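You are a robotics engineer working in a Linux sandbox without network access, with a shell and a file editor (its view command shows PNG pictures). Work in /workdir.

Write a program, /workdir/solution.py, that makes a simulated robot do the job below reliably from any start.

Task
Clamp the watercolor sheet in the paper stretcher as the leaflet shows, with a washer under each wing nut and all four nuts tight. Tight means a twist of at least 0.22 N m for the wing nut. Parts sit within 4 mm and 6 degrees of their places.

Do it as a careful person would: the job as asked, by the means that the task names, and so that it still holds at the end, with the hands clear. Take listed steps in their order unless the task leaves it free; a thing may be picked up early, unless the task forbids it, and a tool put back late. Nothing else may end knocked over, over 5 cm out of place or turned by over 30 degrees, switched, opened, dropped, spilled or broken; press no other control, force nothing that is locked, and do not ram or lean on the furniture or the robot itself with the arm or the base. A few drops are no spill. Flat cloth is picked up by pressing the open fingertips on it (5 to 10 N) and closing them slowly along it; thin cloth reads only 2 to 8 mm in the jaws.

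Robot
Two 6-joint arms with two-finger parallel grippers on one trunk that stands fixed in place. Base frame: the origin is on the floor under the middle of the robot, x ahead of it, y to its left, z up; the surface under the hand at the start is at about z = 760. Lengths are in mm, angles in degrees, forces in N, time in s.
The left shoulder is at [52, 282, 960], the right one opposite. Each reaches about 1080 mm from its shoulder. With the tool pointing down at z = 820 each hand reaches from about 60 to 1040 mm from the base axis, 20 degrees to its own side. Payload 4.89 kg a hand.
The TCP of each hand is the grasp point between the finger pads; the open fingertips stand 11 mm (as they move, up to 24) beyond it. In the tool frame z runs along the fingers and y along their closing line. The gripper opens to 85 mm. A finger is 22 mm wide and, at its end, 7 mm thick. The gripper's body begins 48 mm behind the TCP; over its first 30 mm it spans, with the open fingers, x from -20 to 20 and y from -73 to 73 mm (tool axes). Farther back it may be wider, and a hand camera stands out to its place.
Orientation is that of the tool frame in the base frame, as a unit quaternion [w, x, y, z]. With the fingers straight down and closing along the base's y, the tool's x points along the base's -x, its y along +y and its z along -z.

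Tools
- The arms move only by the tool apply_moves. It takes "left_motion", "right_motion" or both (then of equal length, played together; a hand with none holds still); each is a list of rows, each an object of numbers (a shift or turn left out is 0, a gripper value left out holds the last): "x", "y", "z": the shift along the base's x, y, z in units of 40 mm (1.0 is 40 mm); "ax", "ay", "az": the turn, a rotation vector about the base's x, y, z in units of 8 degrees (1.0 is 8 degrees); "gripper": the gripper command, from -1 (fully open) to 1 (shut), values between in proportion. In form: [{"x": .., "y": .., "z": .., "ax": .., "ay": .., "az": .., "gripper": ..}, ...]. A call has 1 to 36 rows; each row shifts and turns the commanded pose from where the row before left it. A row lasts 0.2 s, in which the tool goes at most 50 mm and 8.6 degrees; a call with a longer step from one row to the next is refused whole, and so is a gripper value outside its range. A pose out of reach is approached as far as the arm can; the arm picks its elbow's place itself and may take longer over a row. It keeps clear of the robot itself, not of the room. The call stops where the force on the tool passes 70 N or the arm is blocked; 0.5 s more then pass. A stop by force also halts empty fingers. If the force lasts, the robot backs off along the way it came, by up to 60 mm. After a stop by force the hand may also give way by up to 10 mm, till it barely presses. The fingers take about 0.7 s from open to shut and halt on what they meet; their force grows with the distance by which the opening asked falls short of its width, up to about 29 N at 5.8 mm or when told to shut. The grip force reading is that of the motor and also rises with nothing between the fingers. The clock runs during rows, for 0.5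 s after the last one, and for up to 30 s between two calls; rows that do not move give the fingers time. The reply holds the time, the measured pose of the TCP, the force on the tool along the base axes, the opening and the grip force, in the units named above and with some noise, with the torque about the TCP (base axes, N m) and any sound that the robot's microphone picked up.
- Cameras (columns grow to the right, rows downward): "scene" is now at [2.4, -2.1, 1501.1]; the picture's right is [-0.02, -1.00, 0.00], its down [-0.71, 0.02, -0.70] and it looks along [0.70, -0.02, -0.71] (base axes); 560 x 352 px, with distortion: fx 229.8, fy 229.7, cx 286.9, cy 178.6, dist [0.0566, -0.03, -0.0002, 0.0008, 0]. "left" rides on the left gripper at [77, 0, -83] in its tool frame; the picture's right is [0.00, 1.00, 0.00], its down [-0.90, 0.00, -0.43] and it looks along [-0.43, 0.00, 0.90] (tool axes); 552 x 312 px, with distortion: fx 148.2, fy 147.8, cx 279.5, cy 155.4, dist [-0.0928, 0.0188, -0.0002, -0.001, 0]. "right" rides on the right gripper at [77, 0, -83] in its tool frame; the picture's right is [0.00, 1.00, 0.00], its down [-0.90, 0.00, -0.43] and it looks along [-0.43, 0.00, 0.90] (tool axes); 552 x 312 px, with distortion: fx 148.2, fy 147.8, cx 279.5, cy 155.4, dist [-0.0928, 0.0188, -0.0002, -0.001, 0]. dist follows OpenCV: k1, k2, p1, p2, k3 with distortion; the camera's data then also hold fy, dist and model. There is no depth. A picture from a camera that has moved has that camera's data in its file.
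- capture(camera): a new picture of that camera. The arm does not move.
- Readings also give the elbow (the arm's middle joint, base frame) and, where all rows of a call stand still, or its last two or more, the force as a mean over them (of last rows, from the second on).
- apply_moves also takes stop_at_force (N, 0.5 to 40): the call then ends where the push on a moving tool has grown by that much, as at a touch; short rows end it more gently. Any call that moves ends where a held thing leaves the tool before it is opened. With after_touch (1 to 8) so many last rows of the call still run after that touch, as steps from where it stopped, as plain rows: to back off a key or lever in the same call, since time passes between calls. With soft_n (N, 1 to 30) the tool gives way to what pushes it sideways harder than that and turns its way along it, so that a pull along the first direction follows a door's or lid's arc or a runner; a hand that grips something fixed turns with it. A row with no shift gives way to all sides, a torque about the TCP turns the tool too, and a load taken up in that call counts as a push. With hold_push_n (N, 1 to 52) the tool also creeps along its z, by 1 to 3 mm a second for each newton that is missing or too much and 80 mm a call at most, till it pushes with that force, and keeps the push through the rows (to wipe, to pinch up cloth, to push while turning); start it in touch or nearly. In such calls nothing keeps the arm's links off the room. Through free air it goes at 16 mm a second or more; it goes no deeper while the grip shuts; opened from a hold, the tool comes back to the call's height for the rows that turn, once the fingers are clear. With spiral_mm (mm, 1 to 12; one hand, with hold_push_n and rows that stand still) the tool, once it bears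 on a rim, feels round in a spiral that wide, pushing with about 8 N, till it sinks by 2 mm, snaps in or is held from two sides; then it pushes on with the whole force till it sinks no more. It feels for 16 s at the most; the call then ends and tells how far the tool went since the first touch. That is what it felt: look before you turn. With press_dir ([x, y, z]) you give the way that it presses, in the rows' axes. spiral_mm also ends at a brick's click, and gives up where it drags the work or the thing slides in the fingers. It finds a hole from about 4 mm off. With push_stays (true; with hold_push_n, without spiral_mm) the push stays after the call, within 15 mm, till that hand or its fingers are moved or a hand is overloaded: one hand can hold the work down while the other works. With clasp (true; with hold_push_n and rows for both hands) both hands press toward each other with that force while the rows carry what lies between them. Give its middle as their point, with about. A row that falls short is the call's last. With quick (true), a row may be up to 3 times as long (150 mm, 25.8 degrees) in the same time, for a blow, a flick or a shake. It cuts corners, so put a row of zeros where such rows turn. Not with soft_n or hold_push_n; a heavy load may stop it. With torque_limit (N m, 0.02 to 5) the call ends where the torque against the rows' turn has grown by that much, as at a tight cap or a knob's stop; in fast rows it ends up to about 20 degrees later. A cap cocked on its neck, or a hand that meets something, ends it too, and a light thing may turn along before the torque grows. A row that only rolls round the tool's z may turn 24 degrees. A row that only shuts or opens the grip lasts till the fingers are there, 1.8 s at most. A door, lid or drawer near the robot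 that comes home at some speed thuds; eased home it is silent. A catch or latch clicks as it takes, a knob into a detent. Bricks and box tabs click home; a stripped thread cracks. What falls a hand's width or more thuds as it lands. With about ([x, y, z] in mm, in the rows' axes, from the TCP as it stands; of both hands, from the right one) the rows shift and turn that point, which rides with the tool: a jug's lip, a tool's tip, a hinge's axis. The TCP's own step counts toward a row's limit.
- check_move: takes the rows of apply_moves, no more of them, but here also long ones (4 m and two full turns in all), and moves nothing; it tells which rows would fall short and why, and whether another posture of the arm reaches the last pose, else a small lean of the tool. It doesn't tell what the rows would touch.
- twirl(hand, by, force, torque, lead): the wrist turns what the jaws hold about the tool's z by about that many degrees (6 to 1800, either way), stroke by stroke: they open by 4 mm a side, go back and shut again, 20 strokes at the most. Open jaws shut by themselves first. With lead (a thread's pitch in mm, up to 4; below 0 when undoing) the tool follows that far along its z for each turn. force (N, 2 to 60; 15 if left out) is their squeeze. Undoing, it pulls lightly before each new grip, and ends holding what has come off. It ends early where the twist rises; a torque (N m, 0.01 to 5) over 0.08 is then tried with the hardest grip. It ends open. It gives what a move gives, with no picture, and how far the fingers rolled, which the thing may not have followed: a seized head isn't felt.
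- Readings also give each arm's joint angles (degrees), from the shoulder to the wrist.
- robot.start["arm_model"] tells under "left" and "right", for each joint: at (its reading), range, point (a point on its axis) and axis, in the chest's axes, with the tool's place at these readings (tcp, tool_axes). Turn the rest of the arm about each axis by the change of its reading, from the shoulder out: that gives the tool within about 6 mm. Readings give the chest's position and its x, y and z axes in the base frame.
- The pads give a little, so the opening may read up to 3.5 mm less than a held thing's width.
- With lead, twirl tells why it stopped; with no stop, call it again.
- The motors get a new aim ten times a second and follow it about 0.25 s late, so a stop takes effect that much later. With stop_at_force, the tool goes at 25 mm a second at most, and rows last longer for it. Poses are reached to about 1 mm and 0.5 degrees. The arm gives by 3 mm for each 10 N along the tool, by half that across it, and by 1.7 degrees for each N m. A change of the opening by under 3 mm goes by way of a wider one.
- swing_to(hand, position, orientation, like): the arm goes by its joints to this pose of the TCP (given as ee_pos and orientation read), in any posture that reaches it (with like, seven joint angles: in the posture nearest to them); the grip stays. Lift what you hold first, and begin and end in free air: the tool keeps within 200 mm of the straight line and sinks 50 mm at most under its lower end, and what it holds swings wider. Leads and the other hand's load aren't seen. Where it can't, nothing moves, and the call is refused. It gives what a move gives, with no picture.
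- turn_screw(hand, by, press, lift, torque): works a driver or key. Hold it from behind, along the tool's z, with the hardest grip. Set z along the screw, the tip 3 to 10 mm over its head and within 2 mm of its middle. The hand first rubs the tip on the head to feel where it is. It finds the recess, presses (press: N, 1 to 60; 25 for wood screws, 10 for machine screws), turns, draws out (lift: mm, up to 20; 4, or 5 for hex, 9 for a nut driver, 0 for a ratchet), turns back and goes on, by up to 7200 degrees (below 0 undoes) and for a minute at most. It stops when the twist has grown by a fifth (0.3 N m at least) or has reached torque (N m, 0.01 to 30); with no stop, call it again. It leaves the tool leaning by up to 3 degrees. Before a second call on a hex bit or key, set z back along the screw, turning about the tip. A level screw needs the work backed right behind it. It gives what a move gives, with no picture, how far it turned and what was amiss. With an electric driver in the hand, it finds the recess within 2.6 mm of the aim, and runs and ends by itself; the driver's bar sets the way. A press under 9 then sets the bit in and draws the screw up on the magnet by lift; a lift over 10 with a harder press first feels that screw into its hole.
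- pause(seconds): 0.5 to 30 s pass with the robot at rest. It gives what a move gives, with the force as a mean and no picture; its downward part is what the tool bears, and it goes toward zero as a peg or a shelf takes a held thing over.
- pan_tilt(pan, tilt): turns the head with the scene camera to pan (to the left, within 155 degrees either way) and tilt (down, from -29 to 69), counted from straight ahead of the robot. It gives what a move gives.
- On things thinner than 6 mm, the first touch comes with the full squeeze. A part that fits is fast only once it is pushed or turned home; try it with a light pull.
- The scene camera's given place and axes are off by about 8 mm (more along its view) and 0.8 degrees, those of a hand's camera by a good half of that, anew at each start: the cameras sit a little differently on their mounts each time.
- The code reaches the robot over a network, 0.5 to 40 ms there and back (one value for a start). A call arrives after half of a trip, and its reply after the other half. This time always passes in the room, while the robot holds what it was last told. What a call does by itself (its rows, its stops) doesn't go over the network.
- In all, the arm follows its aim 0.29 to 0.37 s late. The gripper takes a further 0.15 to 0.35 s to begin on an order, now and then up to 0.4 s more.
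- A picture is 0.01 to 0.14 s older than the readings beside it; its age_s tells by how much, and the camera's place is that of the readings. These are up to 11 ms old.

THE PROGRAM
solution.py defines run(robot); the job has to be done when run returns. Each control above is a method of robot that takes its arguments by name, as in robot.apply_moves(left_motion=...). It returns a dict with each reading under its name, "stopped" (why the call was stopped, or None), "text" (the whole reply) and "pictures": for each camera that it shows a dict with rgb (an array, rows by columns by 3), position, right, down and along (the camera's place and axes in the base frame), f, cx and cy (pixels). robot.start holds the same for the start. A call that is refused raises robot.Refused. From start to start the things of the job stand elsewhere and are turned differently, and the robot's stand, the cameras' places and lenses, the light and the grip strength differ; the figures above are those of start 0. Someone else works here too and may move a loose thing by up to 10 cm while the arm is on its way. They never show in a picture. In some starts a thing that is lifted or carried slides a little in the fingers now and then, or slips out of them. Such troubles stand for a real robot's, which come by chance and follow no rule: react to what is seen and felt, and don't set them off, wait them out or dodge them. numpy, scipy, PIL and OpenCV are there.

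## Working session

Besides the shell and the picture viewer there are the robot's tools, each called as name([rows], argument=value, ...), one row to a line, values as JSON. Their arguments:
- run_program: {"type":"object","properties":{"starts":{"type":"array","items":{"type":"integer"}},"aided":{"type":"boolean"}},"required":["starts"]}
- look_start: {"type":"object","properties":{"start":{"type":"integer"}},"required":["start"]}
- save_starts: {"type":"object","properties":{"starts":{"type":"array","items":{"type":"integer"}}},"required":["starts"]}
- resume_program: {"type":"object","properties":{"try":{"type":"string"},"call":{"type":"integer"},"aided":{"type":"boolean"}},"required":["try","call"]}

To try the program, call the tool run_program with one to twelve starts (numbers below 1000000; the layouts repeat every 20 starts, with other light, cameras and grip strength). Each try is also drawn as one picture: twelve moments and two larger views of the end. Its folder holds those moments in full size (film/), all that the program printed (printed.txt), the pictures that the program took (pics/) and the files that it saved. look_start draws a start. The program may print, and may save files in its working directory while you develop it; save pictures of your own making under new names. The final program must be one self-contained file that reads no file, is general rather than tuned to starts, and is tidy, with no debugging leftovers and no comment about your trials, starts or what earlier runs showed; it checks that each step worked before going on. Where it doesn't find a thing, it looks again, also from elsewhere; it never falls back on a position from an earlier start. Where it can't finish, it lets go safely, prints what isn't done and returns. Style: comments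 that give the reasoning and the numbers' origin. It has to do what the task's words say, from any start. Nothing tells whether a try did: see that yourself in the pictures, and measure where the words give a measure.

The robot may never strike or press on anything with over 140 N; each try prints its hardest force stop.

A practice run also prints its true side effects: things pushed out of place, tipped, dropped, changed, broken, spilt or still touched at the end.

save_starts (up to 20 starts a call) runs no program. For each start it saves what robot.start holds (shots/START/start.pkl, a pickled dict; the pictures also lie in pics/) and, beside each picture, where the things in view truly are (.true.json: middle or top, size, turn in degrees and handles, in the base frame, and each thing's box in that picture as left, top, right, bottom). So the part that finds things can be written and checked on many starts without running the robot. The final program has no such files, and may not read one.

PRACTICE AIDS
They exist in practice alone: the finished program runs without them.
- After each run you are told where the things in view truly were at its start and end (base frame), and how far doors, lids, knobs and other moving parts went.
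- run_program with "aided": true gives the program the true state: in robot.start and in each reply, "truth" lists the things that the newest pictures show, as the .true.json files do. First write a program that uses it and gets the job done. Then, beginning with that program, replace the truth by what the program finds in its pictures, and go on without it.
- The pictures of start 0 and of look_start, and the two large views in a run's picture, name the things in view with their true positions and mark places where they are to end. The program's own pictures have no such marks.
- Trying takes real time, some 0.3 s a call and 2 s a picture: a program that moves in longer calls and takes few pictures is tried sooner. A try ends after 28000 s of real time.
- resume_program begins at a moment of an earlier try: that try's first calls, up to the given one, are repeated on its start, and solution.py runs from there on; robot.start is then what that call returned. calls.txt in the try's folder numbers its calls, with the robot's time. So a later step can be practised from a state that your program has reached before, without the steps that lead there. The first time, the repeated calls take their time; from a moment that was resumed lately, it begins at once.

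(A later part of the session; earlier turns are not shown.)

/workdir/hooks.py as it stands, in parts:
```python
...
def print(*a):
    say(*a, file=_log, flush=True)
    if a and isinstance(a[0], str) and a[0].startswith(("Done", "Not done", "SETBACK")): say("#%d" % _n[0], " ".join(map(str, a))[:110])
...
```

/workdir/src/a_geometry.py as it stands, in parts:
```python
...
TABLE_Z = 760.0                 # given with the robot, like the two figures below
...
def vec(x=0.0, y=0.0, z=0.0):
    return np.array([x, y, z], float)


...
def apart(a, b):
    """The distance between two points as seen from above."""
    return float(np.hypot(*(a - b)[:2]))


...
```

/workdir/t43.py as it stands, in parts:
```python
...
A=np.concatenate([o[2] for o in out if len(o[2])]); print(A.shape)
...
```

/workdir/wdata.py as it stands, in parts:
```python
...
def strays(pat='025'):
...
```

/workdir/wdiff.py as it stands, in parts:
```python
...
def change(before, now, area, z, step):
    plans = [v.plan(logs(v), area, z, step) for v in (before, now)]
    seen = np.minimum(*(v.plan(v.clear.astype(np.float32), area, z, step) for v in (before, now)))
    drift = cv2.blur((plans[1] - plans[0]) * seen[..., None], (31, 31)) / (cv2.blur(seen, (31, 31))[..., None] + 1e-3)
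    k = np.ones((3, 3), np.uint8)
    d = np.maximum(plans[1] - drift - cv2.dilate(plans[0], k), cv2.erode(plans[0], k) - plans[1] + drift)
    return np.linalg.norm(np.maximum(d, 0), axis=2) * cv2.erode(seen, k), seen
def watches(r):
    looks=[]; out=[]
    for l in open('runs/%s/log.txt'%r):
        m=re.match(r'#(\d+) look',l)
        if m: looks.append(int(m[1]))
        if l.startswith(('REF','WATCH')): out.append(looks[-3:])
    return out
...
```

```bash
cd /workdir && sed -n 330,640p src/f_job.py
```

```text
    def touch(self, hand, spot):
        """Lowers the shut fingertips to a spot in the stretcher's frame.  Returns how far short of it they stop."""
        goal = from_above(self.base(spot), 0)
        hand.travel(goal.moved(UP * 35), 0)
        hand.settle(goal.moved(UP * 28))
        hand.move(goal.moved(-UP * 2), step=2, stop_at_force=3)
        return hand.pose.p[2] - goal.p[2]

    def close_lap(self, corner):
        """Feels whether a long bar is down at a corner (signs of x and y).  Returns how much too high it stays.

        One that rides on the short bar drops once both are pushed outward, and a little away from the corner.
        """
        top, inside = corner * vec(STUD_X - 32, STUD_Y, FRAME_TOP), corner * vec(STUD_X - 34, STUD_Y - 34, SHEET_TOP + 6)
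        hand = self.hand_at(self.base(top))
        for pushes in range(4):
            if pushes:
                self.touch(hand, inside)
                self.push(hand, corner * (21, -7, 0))
                self.push(hand, corner * (-7, 21, 0))
            height = self.touch(hand, top)
            print("LAP", corner, round(height, 2))  #D
            if height < RIDING:
                return 0.0
        return height

    def pose_on(self, hand, shape, seat):
        """The pose of the part on this seat, or None.  Its outline shows, and its colour over what lay there."""
        view = self.see_base(hand)
        pose = fit(shape, self.base * seat, [view], (2, 2, 0, 0, 0, 1), (3, 2, 1.5))
        if shape is WASHER:
            covers = sample(view.colour("mahogany"), view.project(pose(disc(7.5, WASHER_HEIGHT)))[None]).mean() < 0.15
        else:
            covers = contrast(shape, pose, [view]) > 0.2
        print("CHECK", shape.name, round(pose.quality, 2), (self.base * seat).inverse()(pose.p), covers)  #D
        # The camera looks aslant at a long bar, so one that rides high seems to lie farther off.
        if not covers or pose.quality < 0.35 or apart(pose.p, self.base(seat.p)) > (6 if shape is LONG_BAR else 3):
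            return None
        heights = [self.close_lap(vec(end, np.sign(seat.p[1]), 1)) for end in (1, -1)] if shape is LONG_BAR else [0.0]
        return (self.base * seat).moved(UP * np.mean(heights))

    def turn_over(self, hand, shape, pose):
        """Passes a bar that has rolled over to the other hand, which takes it by its upper face.

        The hands grip it 55 mm apart and each makes half of the turn.
        """
        other, pose = self.other(hand), facing(pose, 0)
        if rolled_by(pose) == -90 * hand.side:      # its upper face has to look toward the other hand
            pose = pose * flat((0, 0, 0), 180)
        roll = abs(rolled_by(pose)) * hand.side
        width = BAR_HEIGHT if roll % 180 else BAR_WIDTH
        self.take(hand, shape, pose, rolled(pose, -roll) * from_above(vec(35, 0, -3), width), width, width + 13, 6.5)
        giving = rolled(MEETING, roll / 2) * hand.load.held.inverse()
        hand.travel(Pose(giving.p, downward(MEETING.yaw)))
        hand.go(giving)
        grasp, clear = from_above(vec(-20, 0, -3), BAR_WIDTH), Pose(-UP * 150)
        taking = hand.pose * hand.load.held * grasp
        other.travel(Pose((taking * clear).p, downward(MEETING.yaw)), 39)
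        other.go(taking * clear, taking * Pose(-UP * 45))
        other.settle(taking * Pose(-UP * 25))
        other.move(taking, step=4, stop_at_force=5)
        other.grip(0)
        if abs(other.opening - BAR_WIDTH) < 4:
            lying = facing(self.base * Pose(UP * (SHEET_TOP + BAR_HEIGHT / 2)), other.bearing(self.base.p))
            other.load = Load(shape, grasp.inverse(), lying * grasp, BAR_WIDTH, 39)
            self.release(hand)
        empty = other if hand.load else hand
        empty.grip(39)
        for each in (empty, self.other(empty)):
            each.shift(-80 * each.pose.R[:, 2])
        self.park(empty)

    def put_washer(self, hand, pose, seat, attempt):
        """The tips reach just past its underside; a new try takes it another way round."""
        pose, aim = flat(pose.p, (0, 60, -60)[attempt % 3]), flat(seat.p, -self.base.yaw)
        self.take(hand, WASHER, pose, self.grasp_for(hand, pose, aim, -UP * 1.0, 20), 20, 32, 4.5)
        self.slide_on(hand, aim, [vec(), vec(1, 1), vec(-2, -2)])

    def put_bar(self, hand, shape, pose, seat, attempt):
        """The camera stays on the near side of the hand or beside it, off the leaflet."""
        if rolled_by(pose):
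            self.turn_over(hand, shape, pose)
            raise Setback(f"the {shape.name} has rolled over")      # so it is laid down, the right way up
        aim = self.base.inverse() * facing(self.base * seat, np.clip(pose.yaw, -20, 20))
        tips = vec((0, -18, 8)[attempt % 3], 0, -3.0)       # its near end has to stay in the picture
        self.take(hand, shape, pose, self.grasp_for(hand, pose, aim, tips, BAR_WIDTH), BAR_WIDTH, 39, 6.5)
        # The laps only pass each other with every bar outward in the play of its holes.
        out, along = unit(seat.p * (1, 1, 0)), seat.R[:, 0]
        self.slide_on(hand, aim, [2 * out, out + 1.5 * along, out - 3 * along, 3 * along - out])
        self.push(hand, 9 * out)

    def put_on(self, shape, seat, attempt):
        """A bar or a washer.  One that got onto its studs in a failed try stays there if it is down."""
        def down(pose):
            return pose is not None and pose.p[2] < self.base(seat.p)[2] + 1

        pose = self.pose_on(self.hand_for(self.base(seat.p)), shape, seat) if attempt else None
        if not down(pose):
            if pose is None:
                hand, pose = self.locate(shape, self.base(seat.p) if shape is WASHER else None)
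            else:
                hand, pose = self.hand_for(pose.p), facing(pose, 0)
                self.expect(shape, pose)
            self.know_base(hand)
            if shape is WASHER:
                self.put_washer(hand, pose, seat, attempt)
            else:
                self.put_bar(hand, shape, pose, seat, attempt)
            pose = self.pose_on(hand, shape, seat)
            if pose is None:
                self.expect(shape, self.base * seat, dropped=True)
            if not down(pose):
                raise Setback(f"the {shape.name} is not in its place")
        self.fitted.append((shape, seat))

    def take_nut(self, hand, nut):
        """Takes a nut however it lies.  Returns by how much the tool has to tilt for it to stand."""
        axis = nut.R[:, 2]
        if lean(axis) < 35:
            nut = facing(nut, 0)
            self.take(hand, NUT, nut, nut * NUT_GRASP, WING_WIDTH, 18, 5)
            return 0
        # Taken from above, it comes upright as the tool tilts; the tilt raises the camera's side.
        bearing = hand.bearing(nut.p)
        yaw = bearing + np.clip(wrap(heading(-axis) - bearing), -168, 168)
        if abs(nut.R[2, 1]) < 0.6:      # tipped onto one wing: by the other
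            corners = nut(NUT.corners)
            grasp = Pose(corners[corners[:, 2].argsort()[-6:]].mean(0) - UP * 7, downward(yaw))
            self.take(hand, NUT, nut, grasp * Pose(-UP * fingertip(WING_WIDTH)), WING_WIDTH, 18, 3.5)
            return min(lean(axis), 65)
        # On its side: across the wings' tips, 2.5 mm over what the hub lies on.
        grasp = Pose(nut(UP * 19), downward(yaw, -10))
        grasp.p[2] = max(nut(UP * 5)[2] - HUB_RADIUS, TABLE_Z) + 2.5
        self.take(hand, NUT, nut, grasp * Pose(-UP * fingertip(33)), 33, 46, 3.5)
        return 65

    def stand_nut(self, hand, tilt):
        """Stands the held nut on the sheet inside the frame, where either hand can take it squarely."""
        spot, R = self.base(UP * SHEET_TOP), downward()
        if tilt:        # the hand needs room, so the nut goes to the far end of the frame's opening
            k = int(abs(self.base.R[1, 1]) > 0.7)
            along = self.base.R[:, k] * -hand.side * np.sign(self.base.R[1, k])
            spot, R = spot + along * (STUDS[0, k] - BAR_WIDTH / 2 - 35), downward(heading(-along), tilt)
        part = Pose(R=R) * hand.load.held
        goal = Pose(spot - vec(*part.p[:2], part(NUT.corners)[:, 2].min()), R)
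        hand.travel(Pose(goal.p + UP * 60, downward(tool_yaw(goal))))
        hand.go(goal.moved(UP * 40))
        hand.settle(goal.moved(UP * 8))
        hand.shift(-UP * 10, step=1.2, stop_at_force=3)
        print("STAND", hand.pose.p - goal.p)  #D
        self.release(hand)
        hand.shift(-30 * R[:, 2] + 10 * UP, step=8)
        self.expect(NUT, flat(spot))

    def start_nut(self, hand, seat):
        """Turns the held nut onto its thread, and keeps hold till a light pull shows it fast."""
        bearing = hand.bearing(self.base(seat.p))
        for _ in range(4):
            tips = self.to_stud(hand, flat(seat.p, bearing + 100 - self.base.yaw), LEAD_IN)
            hand.play(roll_rows(-250), hold_push_n=4, torque_limit=0.15)
            print("  fore", round(tips - hand.pose.p[2], 2), hand.reading("force"))  #D
            if not self.draw_off(hand):
                hand.load = None
                return
        raise Setback("the wing nut does not take the thread")

    def grip_wings(self, hand):
        """Shuts on a nut's wings.  The pads turn a free nut into line, unless its wings stand right across."""
        for _ in range(4):
            hand.grip(0)
            width = hand.opening
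            if 2 < width < 7:
                return
            hand.grip(CLEAR_OF_WINGS)
            if width <= 2:
                break
            if abs(width - 2 * HUB_RADIUS) < 2:
                hand.shift(UP * 2.5)
            else:
                hand.play(roll_rows(-70 * np.sign(hand.wound(hand.pose) - hand.bearing(hand.pose.p))))
        raise Setback("the fingers lost the wing nut")

    def wind_back(self, hand, height):
        """Lets go, turns back by half a turn, where the wings stand as before, and grips them again at this height."""
        hand.grip(CLEAR_OF_WINGS)
        upright = rotvec(downward(tool_yaw(hand.pose)) @ hand.pose.R.T)
        hand.play([row(UP * (height - hand.pose.p[2]), upright)] + roll_rows(180))
        self.grip_wings(hand)

    def pull_tight(self, hand):
        """Turns the held nut on in small steps till it is tight.  False if it runs free instead.

        On its washer the twist grows by 0.01 N m a degree, and at 0.5 N m the whole stretcher turns.
        """
        twists = [0.0]
        while len(twists) < 8 or (max(twists[-3:]) > 0.1 and len(twists) < 26):
            twists.append(hand.reading("ft_torque")[2])
            if hand.opening > 2 and (min(twists[-2:]) > TIGHT or twists[-1] > TIGHT + 0.1):
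                print("TWIST", np.array(twists), hand.opening, hand.pose.p)  #D
                return True
            if hand.roll_left < 0:
                self.wind_back(hand, hand.pose.p[2])
            hand.play(roll_rows(-3, 1.5))
        print("TWIST free", np.array(twists), hand.opening, hand.pose.p)  #D
        return False

    def tighten(self, hand):
        """Runs the held nut down its thread in half turns, which end up to 20 degrees after it is snug.

        The arm springs down whenever its push is let off, so each new grip is aimed by the thread's pitch.
        """
        height, lowest = hand.pose.p[2], TABLE_Z + NUT_SEAT + NUT_GRASP.p[2]
        for _ in range(20):
            if hand.roll_left < 45:
                self.wind_back(hand, height)
            height = max(height - PITCH * hand.roll_left / 360, lowest)
            if hand.play(roll_rows(-hand.roll_left, 15), hold_push_n=4, torque_limit=SNUG) and self.pull_tight(hand):
                return
        raise Setback("the wing nut does not get tight")

    def hand_at(self, place):
        """The hand for a stud's nut: the right one, on whose side the nuts lie, if it reaches."""
        return self.use(self.right if self.right.reaches(place) else self.left)

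    def nut_on(self, hand, seat):
        """The pose of the nut on a stud, or None."""
        self.see_base(hand)
        place = self.base(seat.p)
        starts = [flat(place + UP * 3, yaw) for yaw in range(0, 180, 12)]
        nut = fit_nut(starts, self.nut_views(hand, place), 3, (2, 2, 3, 0, 0, 20))
        print("nut on", nut.p - place, round(nut.quality, 2))  #D
        if nut.quality < 0.25 or apart(nut.p, place) > 4:
            return None
        return flat((*place[:2], np.clip(nut.p[2], place[2], TABLE_Z + STUD_TOP)), nut.yaw)

    def retighten(self, hand, nut):
        """Grips a nut on its stud, with room in the wrist, and turns it on till it is tight."""
        goal = facing(nut, hand.bearing(nut.p)) * NUT_GRASP
        hand.travel(goal.moved(UP * 22), 24)
        hand.settle(goal.moved(UP * 12))
        hand.move(goal, step=4, stop_at_force=5)
        if hand.pose.p[2] > goal.p[2] + 4:
            raise Setback("the fingers do not get down beside the wing nut")
        self.measured_by = None
        self.grip_wings(hand)
        if not self.pull_tight(hand):
            self.tighten(hand)

    def fit_nut(self, seat, attempt):
        """One that got onto its thread in a failed try is only tightened."""
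        target = self.base(seat.p)
        nut = self.nut_on(self.hand_at(target), seat) if attempt else None
        if nut is not None:
            hand = self.hand_at(target)
            self.retighten(hand, nut)
        else:
            for _ in range(4):
                hand, nut = self.locate(NUT, target)
                self.know_base(hand)
                tilt = self.take_nut(hand, nut)
                square = lean(nut.R[:, 2]) < 8 and np.linalg.norm((NUT_GRASP * hand.load.held).p) < 3
                if square and hand.reaches(target):
                    break
                self.stand_nut(hand, tilt)
            else:
                raise Setback("the wing nut cannot be taken squarely")
            self.start_nut(hand, seat)
            self.tighten(hand)
        nut = hand.pose * NUT_GRASP.inverse()
        hand.grip(30)
        if nut.p[2] > target[2] + 5:
            raise Unfinished("a wing nut binds before it is down on its washer")
        self.see_base(hand)
        print("NUT", self.base.inverse()(nut.p) - seat.p)  #D
        self.fitted.append((NUT, flat(seat.p, nut.yaw - self.base.yaw)))

    def steps(self):
        """The leaflet's steps.  Nuts go on crosswise, which clamps the sheet evenly."""
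        yield "the sheet", self.lay_sheet, ()
        for side in (1, -1):
            yield "a short bar", self.put_on, (SHORT_BAR, flat((side * STUD_X, 0, SHEET_TOP + 7), 90))
        for side in (1, -1):
            yield "a long bar", self.put_on, (LONG_BAR, flat((0, side * STUD_Y, SHEET_TOP + 7)))
        for stud in STUDS:
            yield "a washer", self.put_on, (WASHER, flat((*stud, FRAME_TOP)))
        for stud in STUDS:
            yield "a wing nut", self.fit_nut, (flat((*stud, NUT_SEAT)),)


def run(robot):
    job, doing = Job(robot), "the survey"
    try:
        job.survey()
        for doing, step, arguments in job.steps():
            print("==", doing)  #D
            job.persist(step, *arguments)
        print("Done: the sheet is clamped and all four wing nuts are tight.")
    except (Unfinished, Setback) as reason:
        print(f"Not done: {doing} and what follows ({reason}).")
        job.let_go()
    if job.origin is not None:
        for hand in (job.left, job.right):
            job.park(hand)
```

```bash
cd /workdir && cat wdata.py wdiff.py wfind2.py && sed -n 1,40p wfind.py
```

```text
from dev import *
import re
def strays(pat='025'):
    out=[]
    for d in sorted(glob.glob('runs/%s*'%pat)):
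        r=os.path.basename(d)
        for l in open(d+'/log.txt'):
            if l.startswith('STRAY'):
                ns,g,t=eval(l[6:]); out.append((r,ns,np.array(g),t))
    return out
from wfind import *
def change(before, now, area, z, step):
    plans = [v.plan(logs(v), area, z, step) for v in (before, now)]
    seen = np.minimum(*(v.plan(v.clear.astype(np.float32), area, z, step) for v in (before, now)))
    drift = cv2.blur((plans[1] - plans[0]) * seen[..., None], (31, 31)) / (cv2.blur(seen, (31, 31))[..., None] + 1e-3)
    k = np.ones((3, 3), np.uint8)
    d = np.maximum(plans[1] - drift - cv2.dilate(plans[0], k), cv2.erode(plans[0], k) - plans[1] + drift)
    return np.linalg.norm(np.maximum(d, 0), axis=2) * cv2.erode(seen, k), seen
def watches(r):
    looks=[]; out=[]
    for l in open('runs/%s/log.txt'%r):
        m=re.match(r'#(\d+) look',l)
        if m: looks.append(int(m[1]))
        if l.startswith(('REF','WATCH')): out.append(looks[-3:])
    return out
if __name__=='__main__':
    ims=[]
    for r in sorted({s[0] for s in strays()})[::2]+['025_start235']:
        W=watches(r); A=[lv(r,n) for n in W[0]]; Bv=[lv(r,n) for n in W[-1]]
        o=A[2].camera.p+(50,-60,0); area=(o[0]-200,o[0]+180,o[1]-520,o[1]+260)
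        row=[]
        for a,b in zip(A,Bv):
            c,seen=change(a,b,area,775,1.5); im=np.dstack([np.clip(c*1200,0,255)]*3)+np.dstack([seen*0,seen*0,(1-seen)*60]); im=np.clip(im,0,255).astype('u1').copy()
            for rr,ns,g,t in strays():
                if rr==r: cv2.circle(im,(int((t['centre'][1]-area[2])/1.5),int((t['centre'][0]-area[0])/1.5)),16,(0,255,0),1)
            ims.append(im)
    sheet(ims,k=1,cols=3)
from wdata import *
from wfind import logs, LEVELS
P=dict(k=0.06,far=1.0,tint=0.8,hole=0.6,rough=0.7,base=0.75,drop=0.35,bright=0.5,w=1.2)
def likeness(pose, views, shifts, P=P):
    """pose: the washer's middle."""
    rim = disc(1.0, 0, corners=20)
    total = count = 0
    for view in views:
        L = logs(view)
        move = (view.project(pose.p + shifts) - view.project(pose.p))[:, None]
        at = lambda local, aside=0: sample(L, view.project(pose(local)) + aside + move)
        sight = pose.R.T @ unit(view.camera.p - pose.p)
        face = UP * np.sign(sight[2]) * WASHER_HEIGHT / 2
        near = rim[rim @ sight > 0.35]
        radial = np.r_[rim, near]
        points = radial * WASHER_RADIUS + np.r_[[face] * len(rim), np.reshape([-face] * len(near), (-1, 3))]
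        along = unit(view.project(pose(points + 0.1 * np.cross(UP, radial))) - view.project(pose(points))) * P['w']
        across = along[:, ::-1] * (1, -1)
        a, b = (np.linalg.norm(at(points, d) - at(points, -d), axis=2) for d in (across, along))
        edge = (np.maximum(a - b, 0) / (a + P['k'])).mean(1)
        ring, hole = at(rim[::2] * 7 + face), at(face[None])[:, 0, 0]
        plain = ramp(abs(sight[2]), 0.25, 0.55)
        tint = lambda s: ramp(np.hypot(s[..., 1] + 0.02, s[..., 2] + 0.05), 0.08, 0.25).mean(1)
        rough = np.abs(ring[..., 0] - np.median(ring[..., 0], 1, keepdims=True)).mean(1)
        dark = np.quantile(ring[..., 0], 0.25, axis=1) - hole
        s = edge * (1 - plain * ramp(rough, 0.04, 0.2) * P['rough']) * (P['base'] + plain * (P['hole'] * ramp(dark, 0.0, 0.3) - P['drop']))
        # what looks upward
        up = pose.R[2]
        tops = rim[::2] * 7 + face if abs(up[2]) > 0.6 else rim[rim @ up > 0.7] * WASHER_RADIUS
        top = at(tops)
        ground = at((disc(16, 0, corners=12)) @ view.camera.R.T @ pose.R)
        s = s * (1 - P['tint'] * tint(top)) * (1 - P['bright'] * ramp(np.median(ground[..., 0], 1) - np.median(top[..., 0], 1), -0.15, 0.15))
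        seen = sample(view.clear, view.project(pose.p)[None] + move, cv2.INTER_NEAREST)[:, 0]
        total, count = total + s * seen, count + seen
    return total / np.maximum(count, 2)

def search(views, near, P=P, reach=20):
    grid = np.mgrid[-reach:reach+1:2, -reach:reach+1:2].reshape(2, -1).T
    shifts = np.array([(*xy, z - TABLE_Z - 15) for z in LEVELS for xy in grid], float)
    found = []
    for tilt, step in ((0, 360), (25, 45), (48, 30), (70, 20), (90, 20)):
        height = WASHER_RADIUS * np.sin(np.radians(tilt)) + WASHER_HEIGHT / 2 * np.cos(np.radians(tilt))
        for yaw in range(0, 180 if tilt == 90 else 360, step):
            pose = flat((*near[:2], TABLE_Z + 15 + height), yaw) * Pose(R=turn((0, tilt, 0)))
            s = likeness(pose, views, shifts, P)
            found.append((s.max(), pose.moved(shifts[s.argmax()])))
    fine = np.mgrid[-1:2, -1:2, -1:2].reshape(3, -1).T * 0.7
    def refined(pose, spins, fine):
        for spin in spins:
            tries = []
            for w in np.r_[np.zeros((1, 3)), np.eye(3)[:2], -np.eye(3)[:2]][:5 if spin else 1] * spin:
                p = pose * Pose(R=turn(w))
                sc = likeness(p, views, fine, P); tries.append((sc.max(), p.moved(fine[sc.argmax()])))
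            s, pose = max(tries, key=lambda f: f[0])
        return s, pose
    level = refined(found[0][1], (0, 0), fine)
    free = max((refined(p, (10, 10, 5), fine) for _, p in sorted(found, key=lambda f: -f[0])[:6]), key=lambda f: f[0])
    return level, free
if __name__=='__main__':
    S=strays()
    for i,(r,ns,g,t) in enumerate(S):
        V=[lv(r,n) for n in ns]; t0=time.time(); (sl,pl),(s,p)=search(V,g); dt=time.time()-t0
        tl=min(t['tilt'],180-t['tilt']); oth=[]
        for a in ((55,0,0),(0,55,0),(0,-55,0),(-55,0,0))[i%2::2]:
            _,(s2,p2)=search(V,g+a)
            if all(apart(p2.p,np.array(x[3]['centre']))>6 for x in S if x[0]==r) and s2<0.6: oth.append('%.2f/%.0f'%(s2,lean(p2.R[:,2])))
        print(i,'z%d t%d'%(t['centre'][2],tl),'flat %.2f'%sl,(pl.p-t['centre']).round(1),'free %.2f'%s,(p.p-t['centre']).round(1),'lean %.0f'%lean(p.R[:,2]),'| other',*oth,'%.1fs'%dt,flush=True)
from wdata import *
LEVELS = TABLE_Z + np.array([0.0, BOARD_HEIGHT, SHEET_TOP, FRAME_TOP])
def logs(view):
    if "logs" not in view.cache:
        rgb = np.log(cv2.GaussianBlur(view.rgb, (0, 0), 0.5) + 3)
        red, yellow = rgb[..., 0] - rgb[..., 1] - view.cast[0], rgb[..., 1] - rgb[..., 2] - view.cast[1]
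        view.cache["logs"] = np.dstack([rgb[..., 1], red, yellow]).astype(np.float32)
    return view.cache["logs"]

def terms(pose, views, shifts, width):
    out = []
    for view in views:
        L = logs(view)
        move = (view.project(pose.p + shifts) - view.project(pose.p))[:, None]
        points, normals, _ = outline(WASHER, pose, view)
        uv = view.project(points[::2]) + move; normals = normals[::2] * width
        d = sample(L, uv + normals) - sample(L, uv - normals)
        edge = ramp(np.linalg.norm(d, axis=2), 0.03, 0.18).mean(1)
        sight = pose.R.T @ unit(view.camera.p - pose.p)
        top = WASHER_HEIGHT * (sight[2] > 0)
        ring = sample(L, view.project(pose(disc(7.0, top, corners=12))) + move)
        hole = sample(L, view.project(pose(UP * top)[None]) + move)[:, 0, 0]
        band = disc(WASHER_RADIUS, WASHER_HEIGHT / 2, corners=16)
        wts = np.maximum(band[:, :2] @ sight[:2] / 10 - 0.3, 0)
        side = sample(L, view.project(pose(band)) + move)
        tint = lambda s: ramp(np.hypot(s[..., 1] + 0.02, s[..., 2] + 0.05), 0.08, 0.25)
        face = ramp(abs(sight[2]), 0.25, 0.55)
        rough = np.abs(ring[..., 0] - np.median(ring[..., 0], 1, keepdims=True)).mean(1)
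        dark = np.quantile(ring[..., 0], 0.25, axis=1) - hole
        seen = sample(view.clear, view.project(pose.p)[None] + move, cv2.INTER_NEAREST)[:, 0]
        out.append([edge, tint(ring).mean(1), rough, dark, (tint(side) * wts).sum(1) / (wts.sum() + 1e-6), np.full(len(shifts), face), np.full(len(shifts), abs(sight[2])), seen])
    return np.array(out)      # views, terms, shifts

def score(T):
    edge, tint, rough, dark, sidetint, face, cos, seen = np.swapaxes(T, 0, 1)
    s = edge * (1 - face * ramp(rough, 0.04, 0.2) * 0.7) * (1 - 0.8 * (face * tint + (1 - face) * sidetint)) * (0.75 + face * (0.6 * ramp(dark, 0.0, 0.3) - 0.35))
    return (s * seen).sum(0) / np.maximum(seen.sum(0), 2)

def search(views, near, score=score):
    grid = np.mgrid[-24:25:2, -24:25:2].reshape(2, -1).T
```

```bash
cd /workdir && cat hooks.py drop.py scatter.py dev.py sh.py ed.py
```

```text
# ---- development hooks
import pickle, time, traceback, builtins
np.set_printoptions(precision=2, suppress=True, linewidth=200)
_call, _look, _run = Rig.call, Hand.look, run
_n = [0]; _log = open("log.txt", "w"); say = builtins.print
def print(*a):
    say(*a, file=_log, flush=True)
    if a and isinstance(a[0], str) and a[0].startswith(("Done", "Not done", "SETBACK")): say("#%d" % _n[0], " ".join(map(str, a))[:110])
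def _logcall(self, control, **a):
    r = _call(self, control, **a); _n[0] += 1
    for h in (self.left, self.right):
        if h.name + "_motion" in a or a.get("hand") == h.name or control == "pause":
            o = {k: v for k, v in a.items() if "motion" not in k}
            print("#%d t%.0f %s n%d" % (_n[0], self.state["time_s"], h.name[0], len(a.get(h.name + "_motion", []))), h.pose.p, "yaw %.1f lean %.1f" % (tool_yaw(h.pose), lean(-h.pose.R[:, 2])), "F", h.reading("force"), "T", h.reading("ft_torque"), "w", h.opening, o or "", (r or "")[:100], self.state.get("sound") or "")
    return r
def _loglook(self):
    v = _look(self); _n[0] += 1
    print("#%d look %s" % (_n[0], self.name))
    pickle.dump(dict(rgb=v.rgb.astype("u1"), given=(v.given.p, v.given.R), focal=v.focal, middle=v.middle, dist=v.dist, tool=(v.tool.p, v.tool.R), opening=v.opening, mount=self.mount, cast=self.cast, hand=self.name), open("v%04d.pkl" % _n[0], "wb"))
    return v
Rig.call, Hand.look = _logcall, _loglook
def run(robot):
    try: _run(robot)
    except Exception: print(traceback.format_exc()); say(traceback.format_exc()[-300:])


# ---- development only: forced drops
_rng, _plan, _count = [None], {}, {}
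def _setup(robot):
    _rng[0] = np.random.default_rng(int(abs(robot.start["left_ee_pos"][0] * 1000 + robot.start["right_ee_pos"][1] * 77 + robot.start["pictures"]["scene"]["f"] * 999)))
    r = _rng[0]
    _plan.update({"washer": {int(r.integers(0, 2)), int(r.integers(3, 5))}, "wing nut": {int(r.integers(0, 4))}, ("short bar", "long bar")[int(r.integers(0, 2))]: {int(r.integers(0, 2))}})
_travel = Hand.travel
def _droptravel(self, goal, opening=None):
    if self.load and not hasattr(self.load, "counted"):
        self.load.counted = True
        name = self.load.shape.name; n = _count.get(name, 0); _count[name] = n + 1
        if n in _plan.get(name, ()):
            f = float(np.clip(_rng[0].uniform(-0.1, 1.0), 0, 1)); here = self.pose
            p = here.p + (goal.p - here.p) * f
            if f > 0: _travel(self, Pose((p[0], p[1], TRAVEL_Z), downward(tool_yaw(here))))
            print("SETBACK forced drop of", name, "at", round(f, 2), self.pose.p)
            self.play([grip_row(self.load.opening)]); self.play([row(UP * 40)]); self.grip(0)
            raise Setback("slipped")
    return _travel(self, goal, opening)
Hand.travel = _droptravel
_run2 = run
def run(robot):
    _setup(robot); _run2(robot)


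# ---- development only: scatter the washers and take pictures of them
_truth = {}
_look2 = Hand.look
def _tlook(self):
    rob = self.rig.robot; cap = rob.capture
    class _R:
        def capture(_, **a):
            r = cap(**a); _truth["last"] = r.get("truth", []); return r
    self.rig.robot = _R()
    try: return _look2(self)
    finally: self.rig.robot = rob
Hand.look = _tlook
def _scatter(self, attempt):
    r = np.random.default_rng(int(abs(self.rig.robot.start["pictures"]["scene"]["f"] * 99991)))
    self.watch(); print("REF", _n[0])
    known = []
    for k in r.permutation(4):
        try:
            hand = self.use(self.left)
            peg = self.seen[WASHER][0]
            pose = self.inspect_washer(hand, WASHER, peg) or peg
            self.take(hand, WASHER, pose, pose * from_above(-UP, 20), 20, 32, 4.5)
            s = r.choice([-1, 1], 2)
            at = [self.origin + (r.uniform(-80, 80), r.uniform(-165, -140), 0),
                  self.base((s[0] * r.uniform(45, 72), s[1] * r.uniform(20, 42), 0)),
                  pose.p + (r.uniform(-12, 12), r.uniform(-14, -4), 0),
                  self.origin + (r.uniform(-110, 60), r.uniform(-260, 60), 0)][k]
            tilt = r.uniform(30, 62) if k == 3 or r.random() < 0.5 else 0
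            goal = Pose((at[0], at[1], TRAVEL_Z - 20), downward(r.uniform(-60, 60), tilt)) * Pose(-UP * 20)
            hand.travel(Pose((*goal.p[:2], TRAVEL_Z), downward(tool_yaw(goal)))); hand.go(goal)
            self.release(hand); hand.go(Pose((*goal.p[:2], TRAVEL_Z + 20), downward(tool_yaw(goal))))
            found = []
            for y in WATCH_YS:
                hand.look_from(self.origin + (-50, y, 240), 0, 10, FULL_OPENING)
                found += [t for t in _truth["last"] if "washer" in t["name"] and "board" not in t["name"]]
            print("WATCH", _n[0], k, at, round(tilt))
            for t in found:
                p = np.array(t.get("centre", t.get("top")), float)
                if all(np.linalg.norm(p - q) > 3 for q in known) and all(apart(p, w.p) > 4 for w in self.seen[WASHER]):
                    known.append(p); guess = vec(*(p[:2] + r.uniform(-12, 12, 2)), 775)
                    ns = []
                    for x, y in ((-20, -90), (-110, 0), (-20, 90), (-20, 0)):
                        hand.look_from(guess + (x, y, 150), 0, 0, 32); ns.append(_n[0])
                    print("STRAY", repr((ns, list(map(float, guess)), t)))
        except Setback as e:
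            print("SETBACK harness", e); self.let_go()
_steps = Job.steps
def _fewer(self):
    yield from itertools.islice(_steps(self), 5)
    yield "scatter", lambda attempt: _scatter(self, attempt), ()
Job.steps = _fewer
import sys,glob,os,pickle,json,time
exec(open('/workdir/src/a_geometry.py').read()); exec(open('/workdir/src/b_vision.py').read())
if os.path.exists('/workdir/src/c_finding.py'): exec(open('/workdir/src/c_finding.py').read())
from sh import sheet
np.set_printoptions(precision=2,suppress=True,linewidth=160)
def loadrun(d,redo=False):
    D=pickle.load(open(d+'/data.pkl','rb'))
    V={n:View(p,tool=Pose(*pose)) for n,c,p,pose in D['tags']}
    for n,c,p,pose in D['tags']: V[n].hand=c
    T=D['truth']; get=lambda n:[t for t in T if t['name']==n]
    P=np.array(get('watercolor sheet')[0]['centre']); x=P[0]-36; yb=P[1]-590
    if redo or not os.path.exists(d+'/fix2.npy'):
        t=time.time()
        fr,z,e=calibrate([V['R%d'%i] for i in range(5)],(x-170,x+130,yb-360,yb+200),760,True); print(fr,z,e)
        fl,z,e=calibrate([V['L%d'%i] for i in range(1,5)],(x-170,x+130,P[1]-220,P[1]+330),760,True); print(fl,z,e,time.time()-t)
        np.save(d+'/fix2.npy',np.array([fl,fr]))
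    fl,fr=np.load(d+'/fix2.npy')
    cast={'right':np.median([V['R%d'%i].cast for i in range(5)],0),'left':np.median([V['L%d'%i].cast for i in range(1,5)],0)}
    for v in V.values(): v.cast=cast[v.hand]; v.set_mount(fl if v.hand=='left' else fr)
    return V,get,D,x,yb
def draw(v,items,k=3,crop=None,gain=1.4,pad=15,size=None):
    im=np.clip(cv2.resize(v.rgb,None,fx=k,fy=k,interpolation=cv2.INTER_CUBIC)*gain,0,255).astype('u1'); al=[]
    for s,p in items:
        pts,n,_=outline(s,p,v); uv=v.project(pts); al.append(uv)
        for a in uv:
            if abs(a).max()<2000: cv2.circle(im,(int((a[0]+.5)*k),int((a[1]+.5)*k)),1,(0,255,0),-1)
    if size:
        c=(np.median(np.concatenate(al),0)*k).astype(int); im=cv2.copyMakeBorder(im,size,size,size,size,0); c=np.clip(c,0,[552*k,312*k])
        return im[c[1]+size-size//2:c[1]+size+size//2,c[0]+size-size//2:c[0]+size+size//2]
    if crop: im=im[crop[1]*k:crop[3]*k,crop[0]*k:crop[2]*k]
    return im
def lv(d,n):
    D=pickle.load(open('%s/v%04d.pkl'%(glob.glob('/workdir/runs/'+d+'*')[0],n),'rb')); p,R=D['given']
    v=View(dict(rgb=D['rgb'],position=p,right=R[:,0],down=R[:,1],along=R[:,2],f=D['focal'][0],fy=D['focal'][1],cx=D['middle'][0],cy=D['middle'][1],dist=D['dist']),D['mount'],D['cast'],Pose(*D['tool']),D['opening']); v.hand=D['hand']; return v
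import sys,pickle,numpy as np,cv2
from PIL import Image
def load(f):
    if f.endswith('.pkl'): return pickle.load(open(f,'rb'))['pic']['rgb']
    return np.array(Image.open(f).convert('RGB'))
def sheet(files,crop=None,k=3,cols=2,out='/workdir/v/a.png',gain=1):
    ims=[]
    for f in files:
        a=load(f) if isinstance(f,str) else f
        if crop: a=a[crop[1]:crop[3],crop[0]:crop[2]]
        a=cv2.resize(a,None,fx=k,fy=k,interpolation=cv2.INTER_CUBIC)
        if gain!=1: a=np.clip(a*float(gain),0,255).astype(np.uint8)
        ims.append(a)
    h=max(a.shape[0] for a in ims); w=max(a.shape[1] for a in ims)
    rows=(len(ims)+cols-1)//cols
    W=np.zeros((rows*h,cols*w,3),np.uint8)
    for i,a in enumerate(ims): W[(i//cols)*h:(i//cols)*h+a.shape[0],(i%cols)*w:(i%cols)*w+a.shape[1]]=a
    Image.fromarray(W).save(out)
def sub(f,a,b):
    s=open(f).read(); assert s.count(a)==1,(f,a,s.count(a)); open(f,'w').write(s.replace(a,b))
A,B,C,D,P,J=['/workdir/src/'+n for n in ('a_geometry.py','b_vision.py','c_finding.py','d_motion.py','e_place.py','f_job.py')]
```

```bash
cd /workdir && cp -r src src_old8 && cat > t47.py <<'EOF'
from wdiff import *
def changes(before, now, area, count, P=dict(s1=5,s2=14)):
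    step, peaks = 1.5, []
    levels = TABLE_Z + np.array([6.0, 22.0, 38.0])
    maps=[]
    for z in levels:
        ds, seen = np.swapaxes([change(a, b, area, z, step) for a, b in zip(before, now)], 0, 1)
        # nearer views count more
        x, y = np.indices(ds[0].shape) * step
        w = np.array([s / (1 + (np.hypot(x + area[0] - v.camera.p[0], y + area[2] - v.camera.p[1]) / 200) ** 2) ** 2 for s, v in zip(seen, now)])
        d = (np.minimum(ds, 0.2) * w).sum(0) / (w.sum(0) + 0.03)
        maps.append(cv2.GaussianBlur(d, (0, 0), P['s1'] / step) - cv2.GaussianBlur(d, (0, 0), P['s2'] / step))
    maps=np.array(maps); out=[]
    while len(out)<count:
        k,r,c=np.unravel_index(maps.argmax(),maps.shape); out.append((maps[k,r,c],vec(area[0]+r*step,area[2]+c*step,levels[k])))
        maps[:,np.hypot(x-r*step,y-c*step)<22]=0
    return out
if __name__=='__main__':
  S=strays()
  for r in sorted({s[0] for s in S}):
    W=watches(r); A=[lv(r,n) for n in W[0]]; Bv=[lv(r,n) for n in W[-1]]
    o=A[2].camera.p+(50,-60,0); area=(o[0]-160,o[0]+180,o[1]-520,o[1]+260)
    t0=time.time(); F=changes(A,Bv,area,12); dt=time.time()-t0
    T=[np.array(s[3]['centre']) for s in S if s[0]==r]
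    txt=[]
    for sc,p in F:
        e=min(apart(p,t) for t in T)
        txt.append('%d*%.0f'%(sc*1000,e) if e<15 else '%d(%d,%d)'%(sc*1000,*(p-o)[:2]))
    print(r,len(T),' '.join(txt),'%.1f'%dt)
EOF
python3 t47.py
```

```text
025_start221 4 93*5 87*2 70*2 66(-82,-49) 65(-95,-520) 64(-83,12) 58(-80,74) 54(-94,-104) 52*5 40(-88,-499) 34(-160,169) 32(-34,-55) 1.5
025_start222 4 86*1 57(-68,-40) 57(-67,20) 51*3 51(-65,81) 38*8 34(48,-172) 30(179,6) 27(-62,-62) 27(153,15) 23(-160,-7) 22*14 1.5
025_start225 4 78*2 76*3 66*1 60(-68,32) 57(-67,92) 55(-80,-65) 55(-79,-23) 50*9 41(15,-133) 41(-25,-404) 29(-83,107) 26(17,-95) 1.5
025_start228 4 87*3 82*4 68(-82,81) 61(-82,-40) 60(-160,-358) 60*2 59(-80,20) 58*6 58(-82,-100) 53(62,-145) 49(-125,-88) 48(-127,-49) 1.3
025_start230 4 86*2 85*2 80*0 70(-79,-112) 65(-80,11) 63(-77,69) 61(-160,-1) 61*3 59(-80,-50) 54(-160,-37) 50(-160,-410) 47(-160,110) 1.3
025_start232 4 88*4 86*3 72(-92,-92) 69(-91,83) 65(-94,-31) 59(-92,29) 56*5 40*2 39(114,-206) 37(96,-308) 36(92,-200) 36(-106,99) 1.4
025_start235 5 83*2 79*1 72*3 63(-83,-101) 62*2 60(-82,78) 56(-83,-38) 55(-160,-5) 54(-82,20) 42(15,-139) 41(-112,-14) 41(-160,-176) 1.4
025_start239 4 85*3 74(-160,29) 73*5 64(-86,-107) 62(-85,14) 62(-89,-44) 61(-160,-7) 60*1 57(-160,-67) 48(-160,110) 41(-160,-146) 38(-95,84) 1.5
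```

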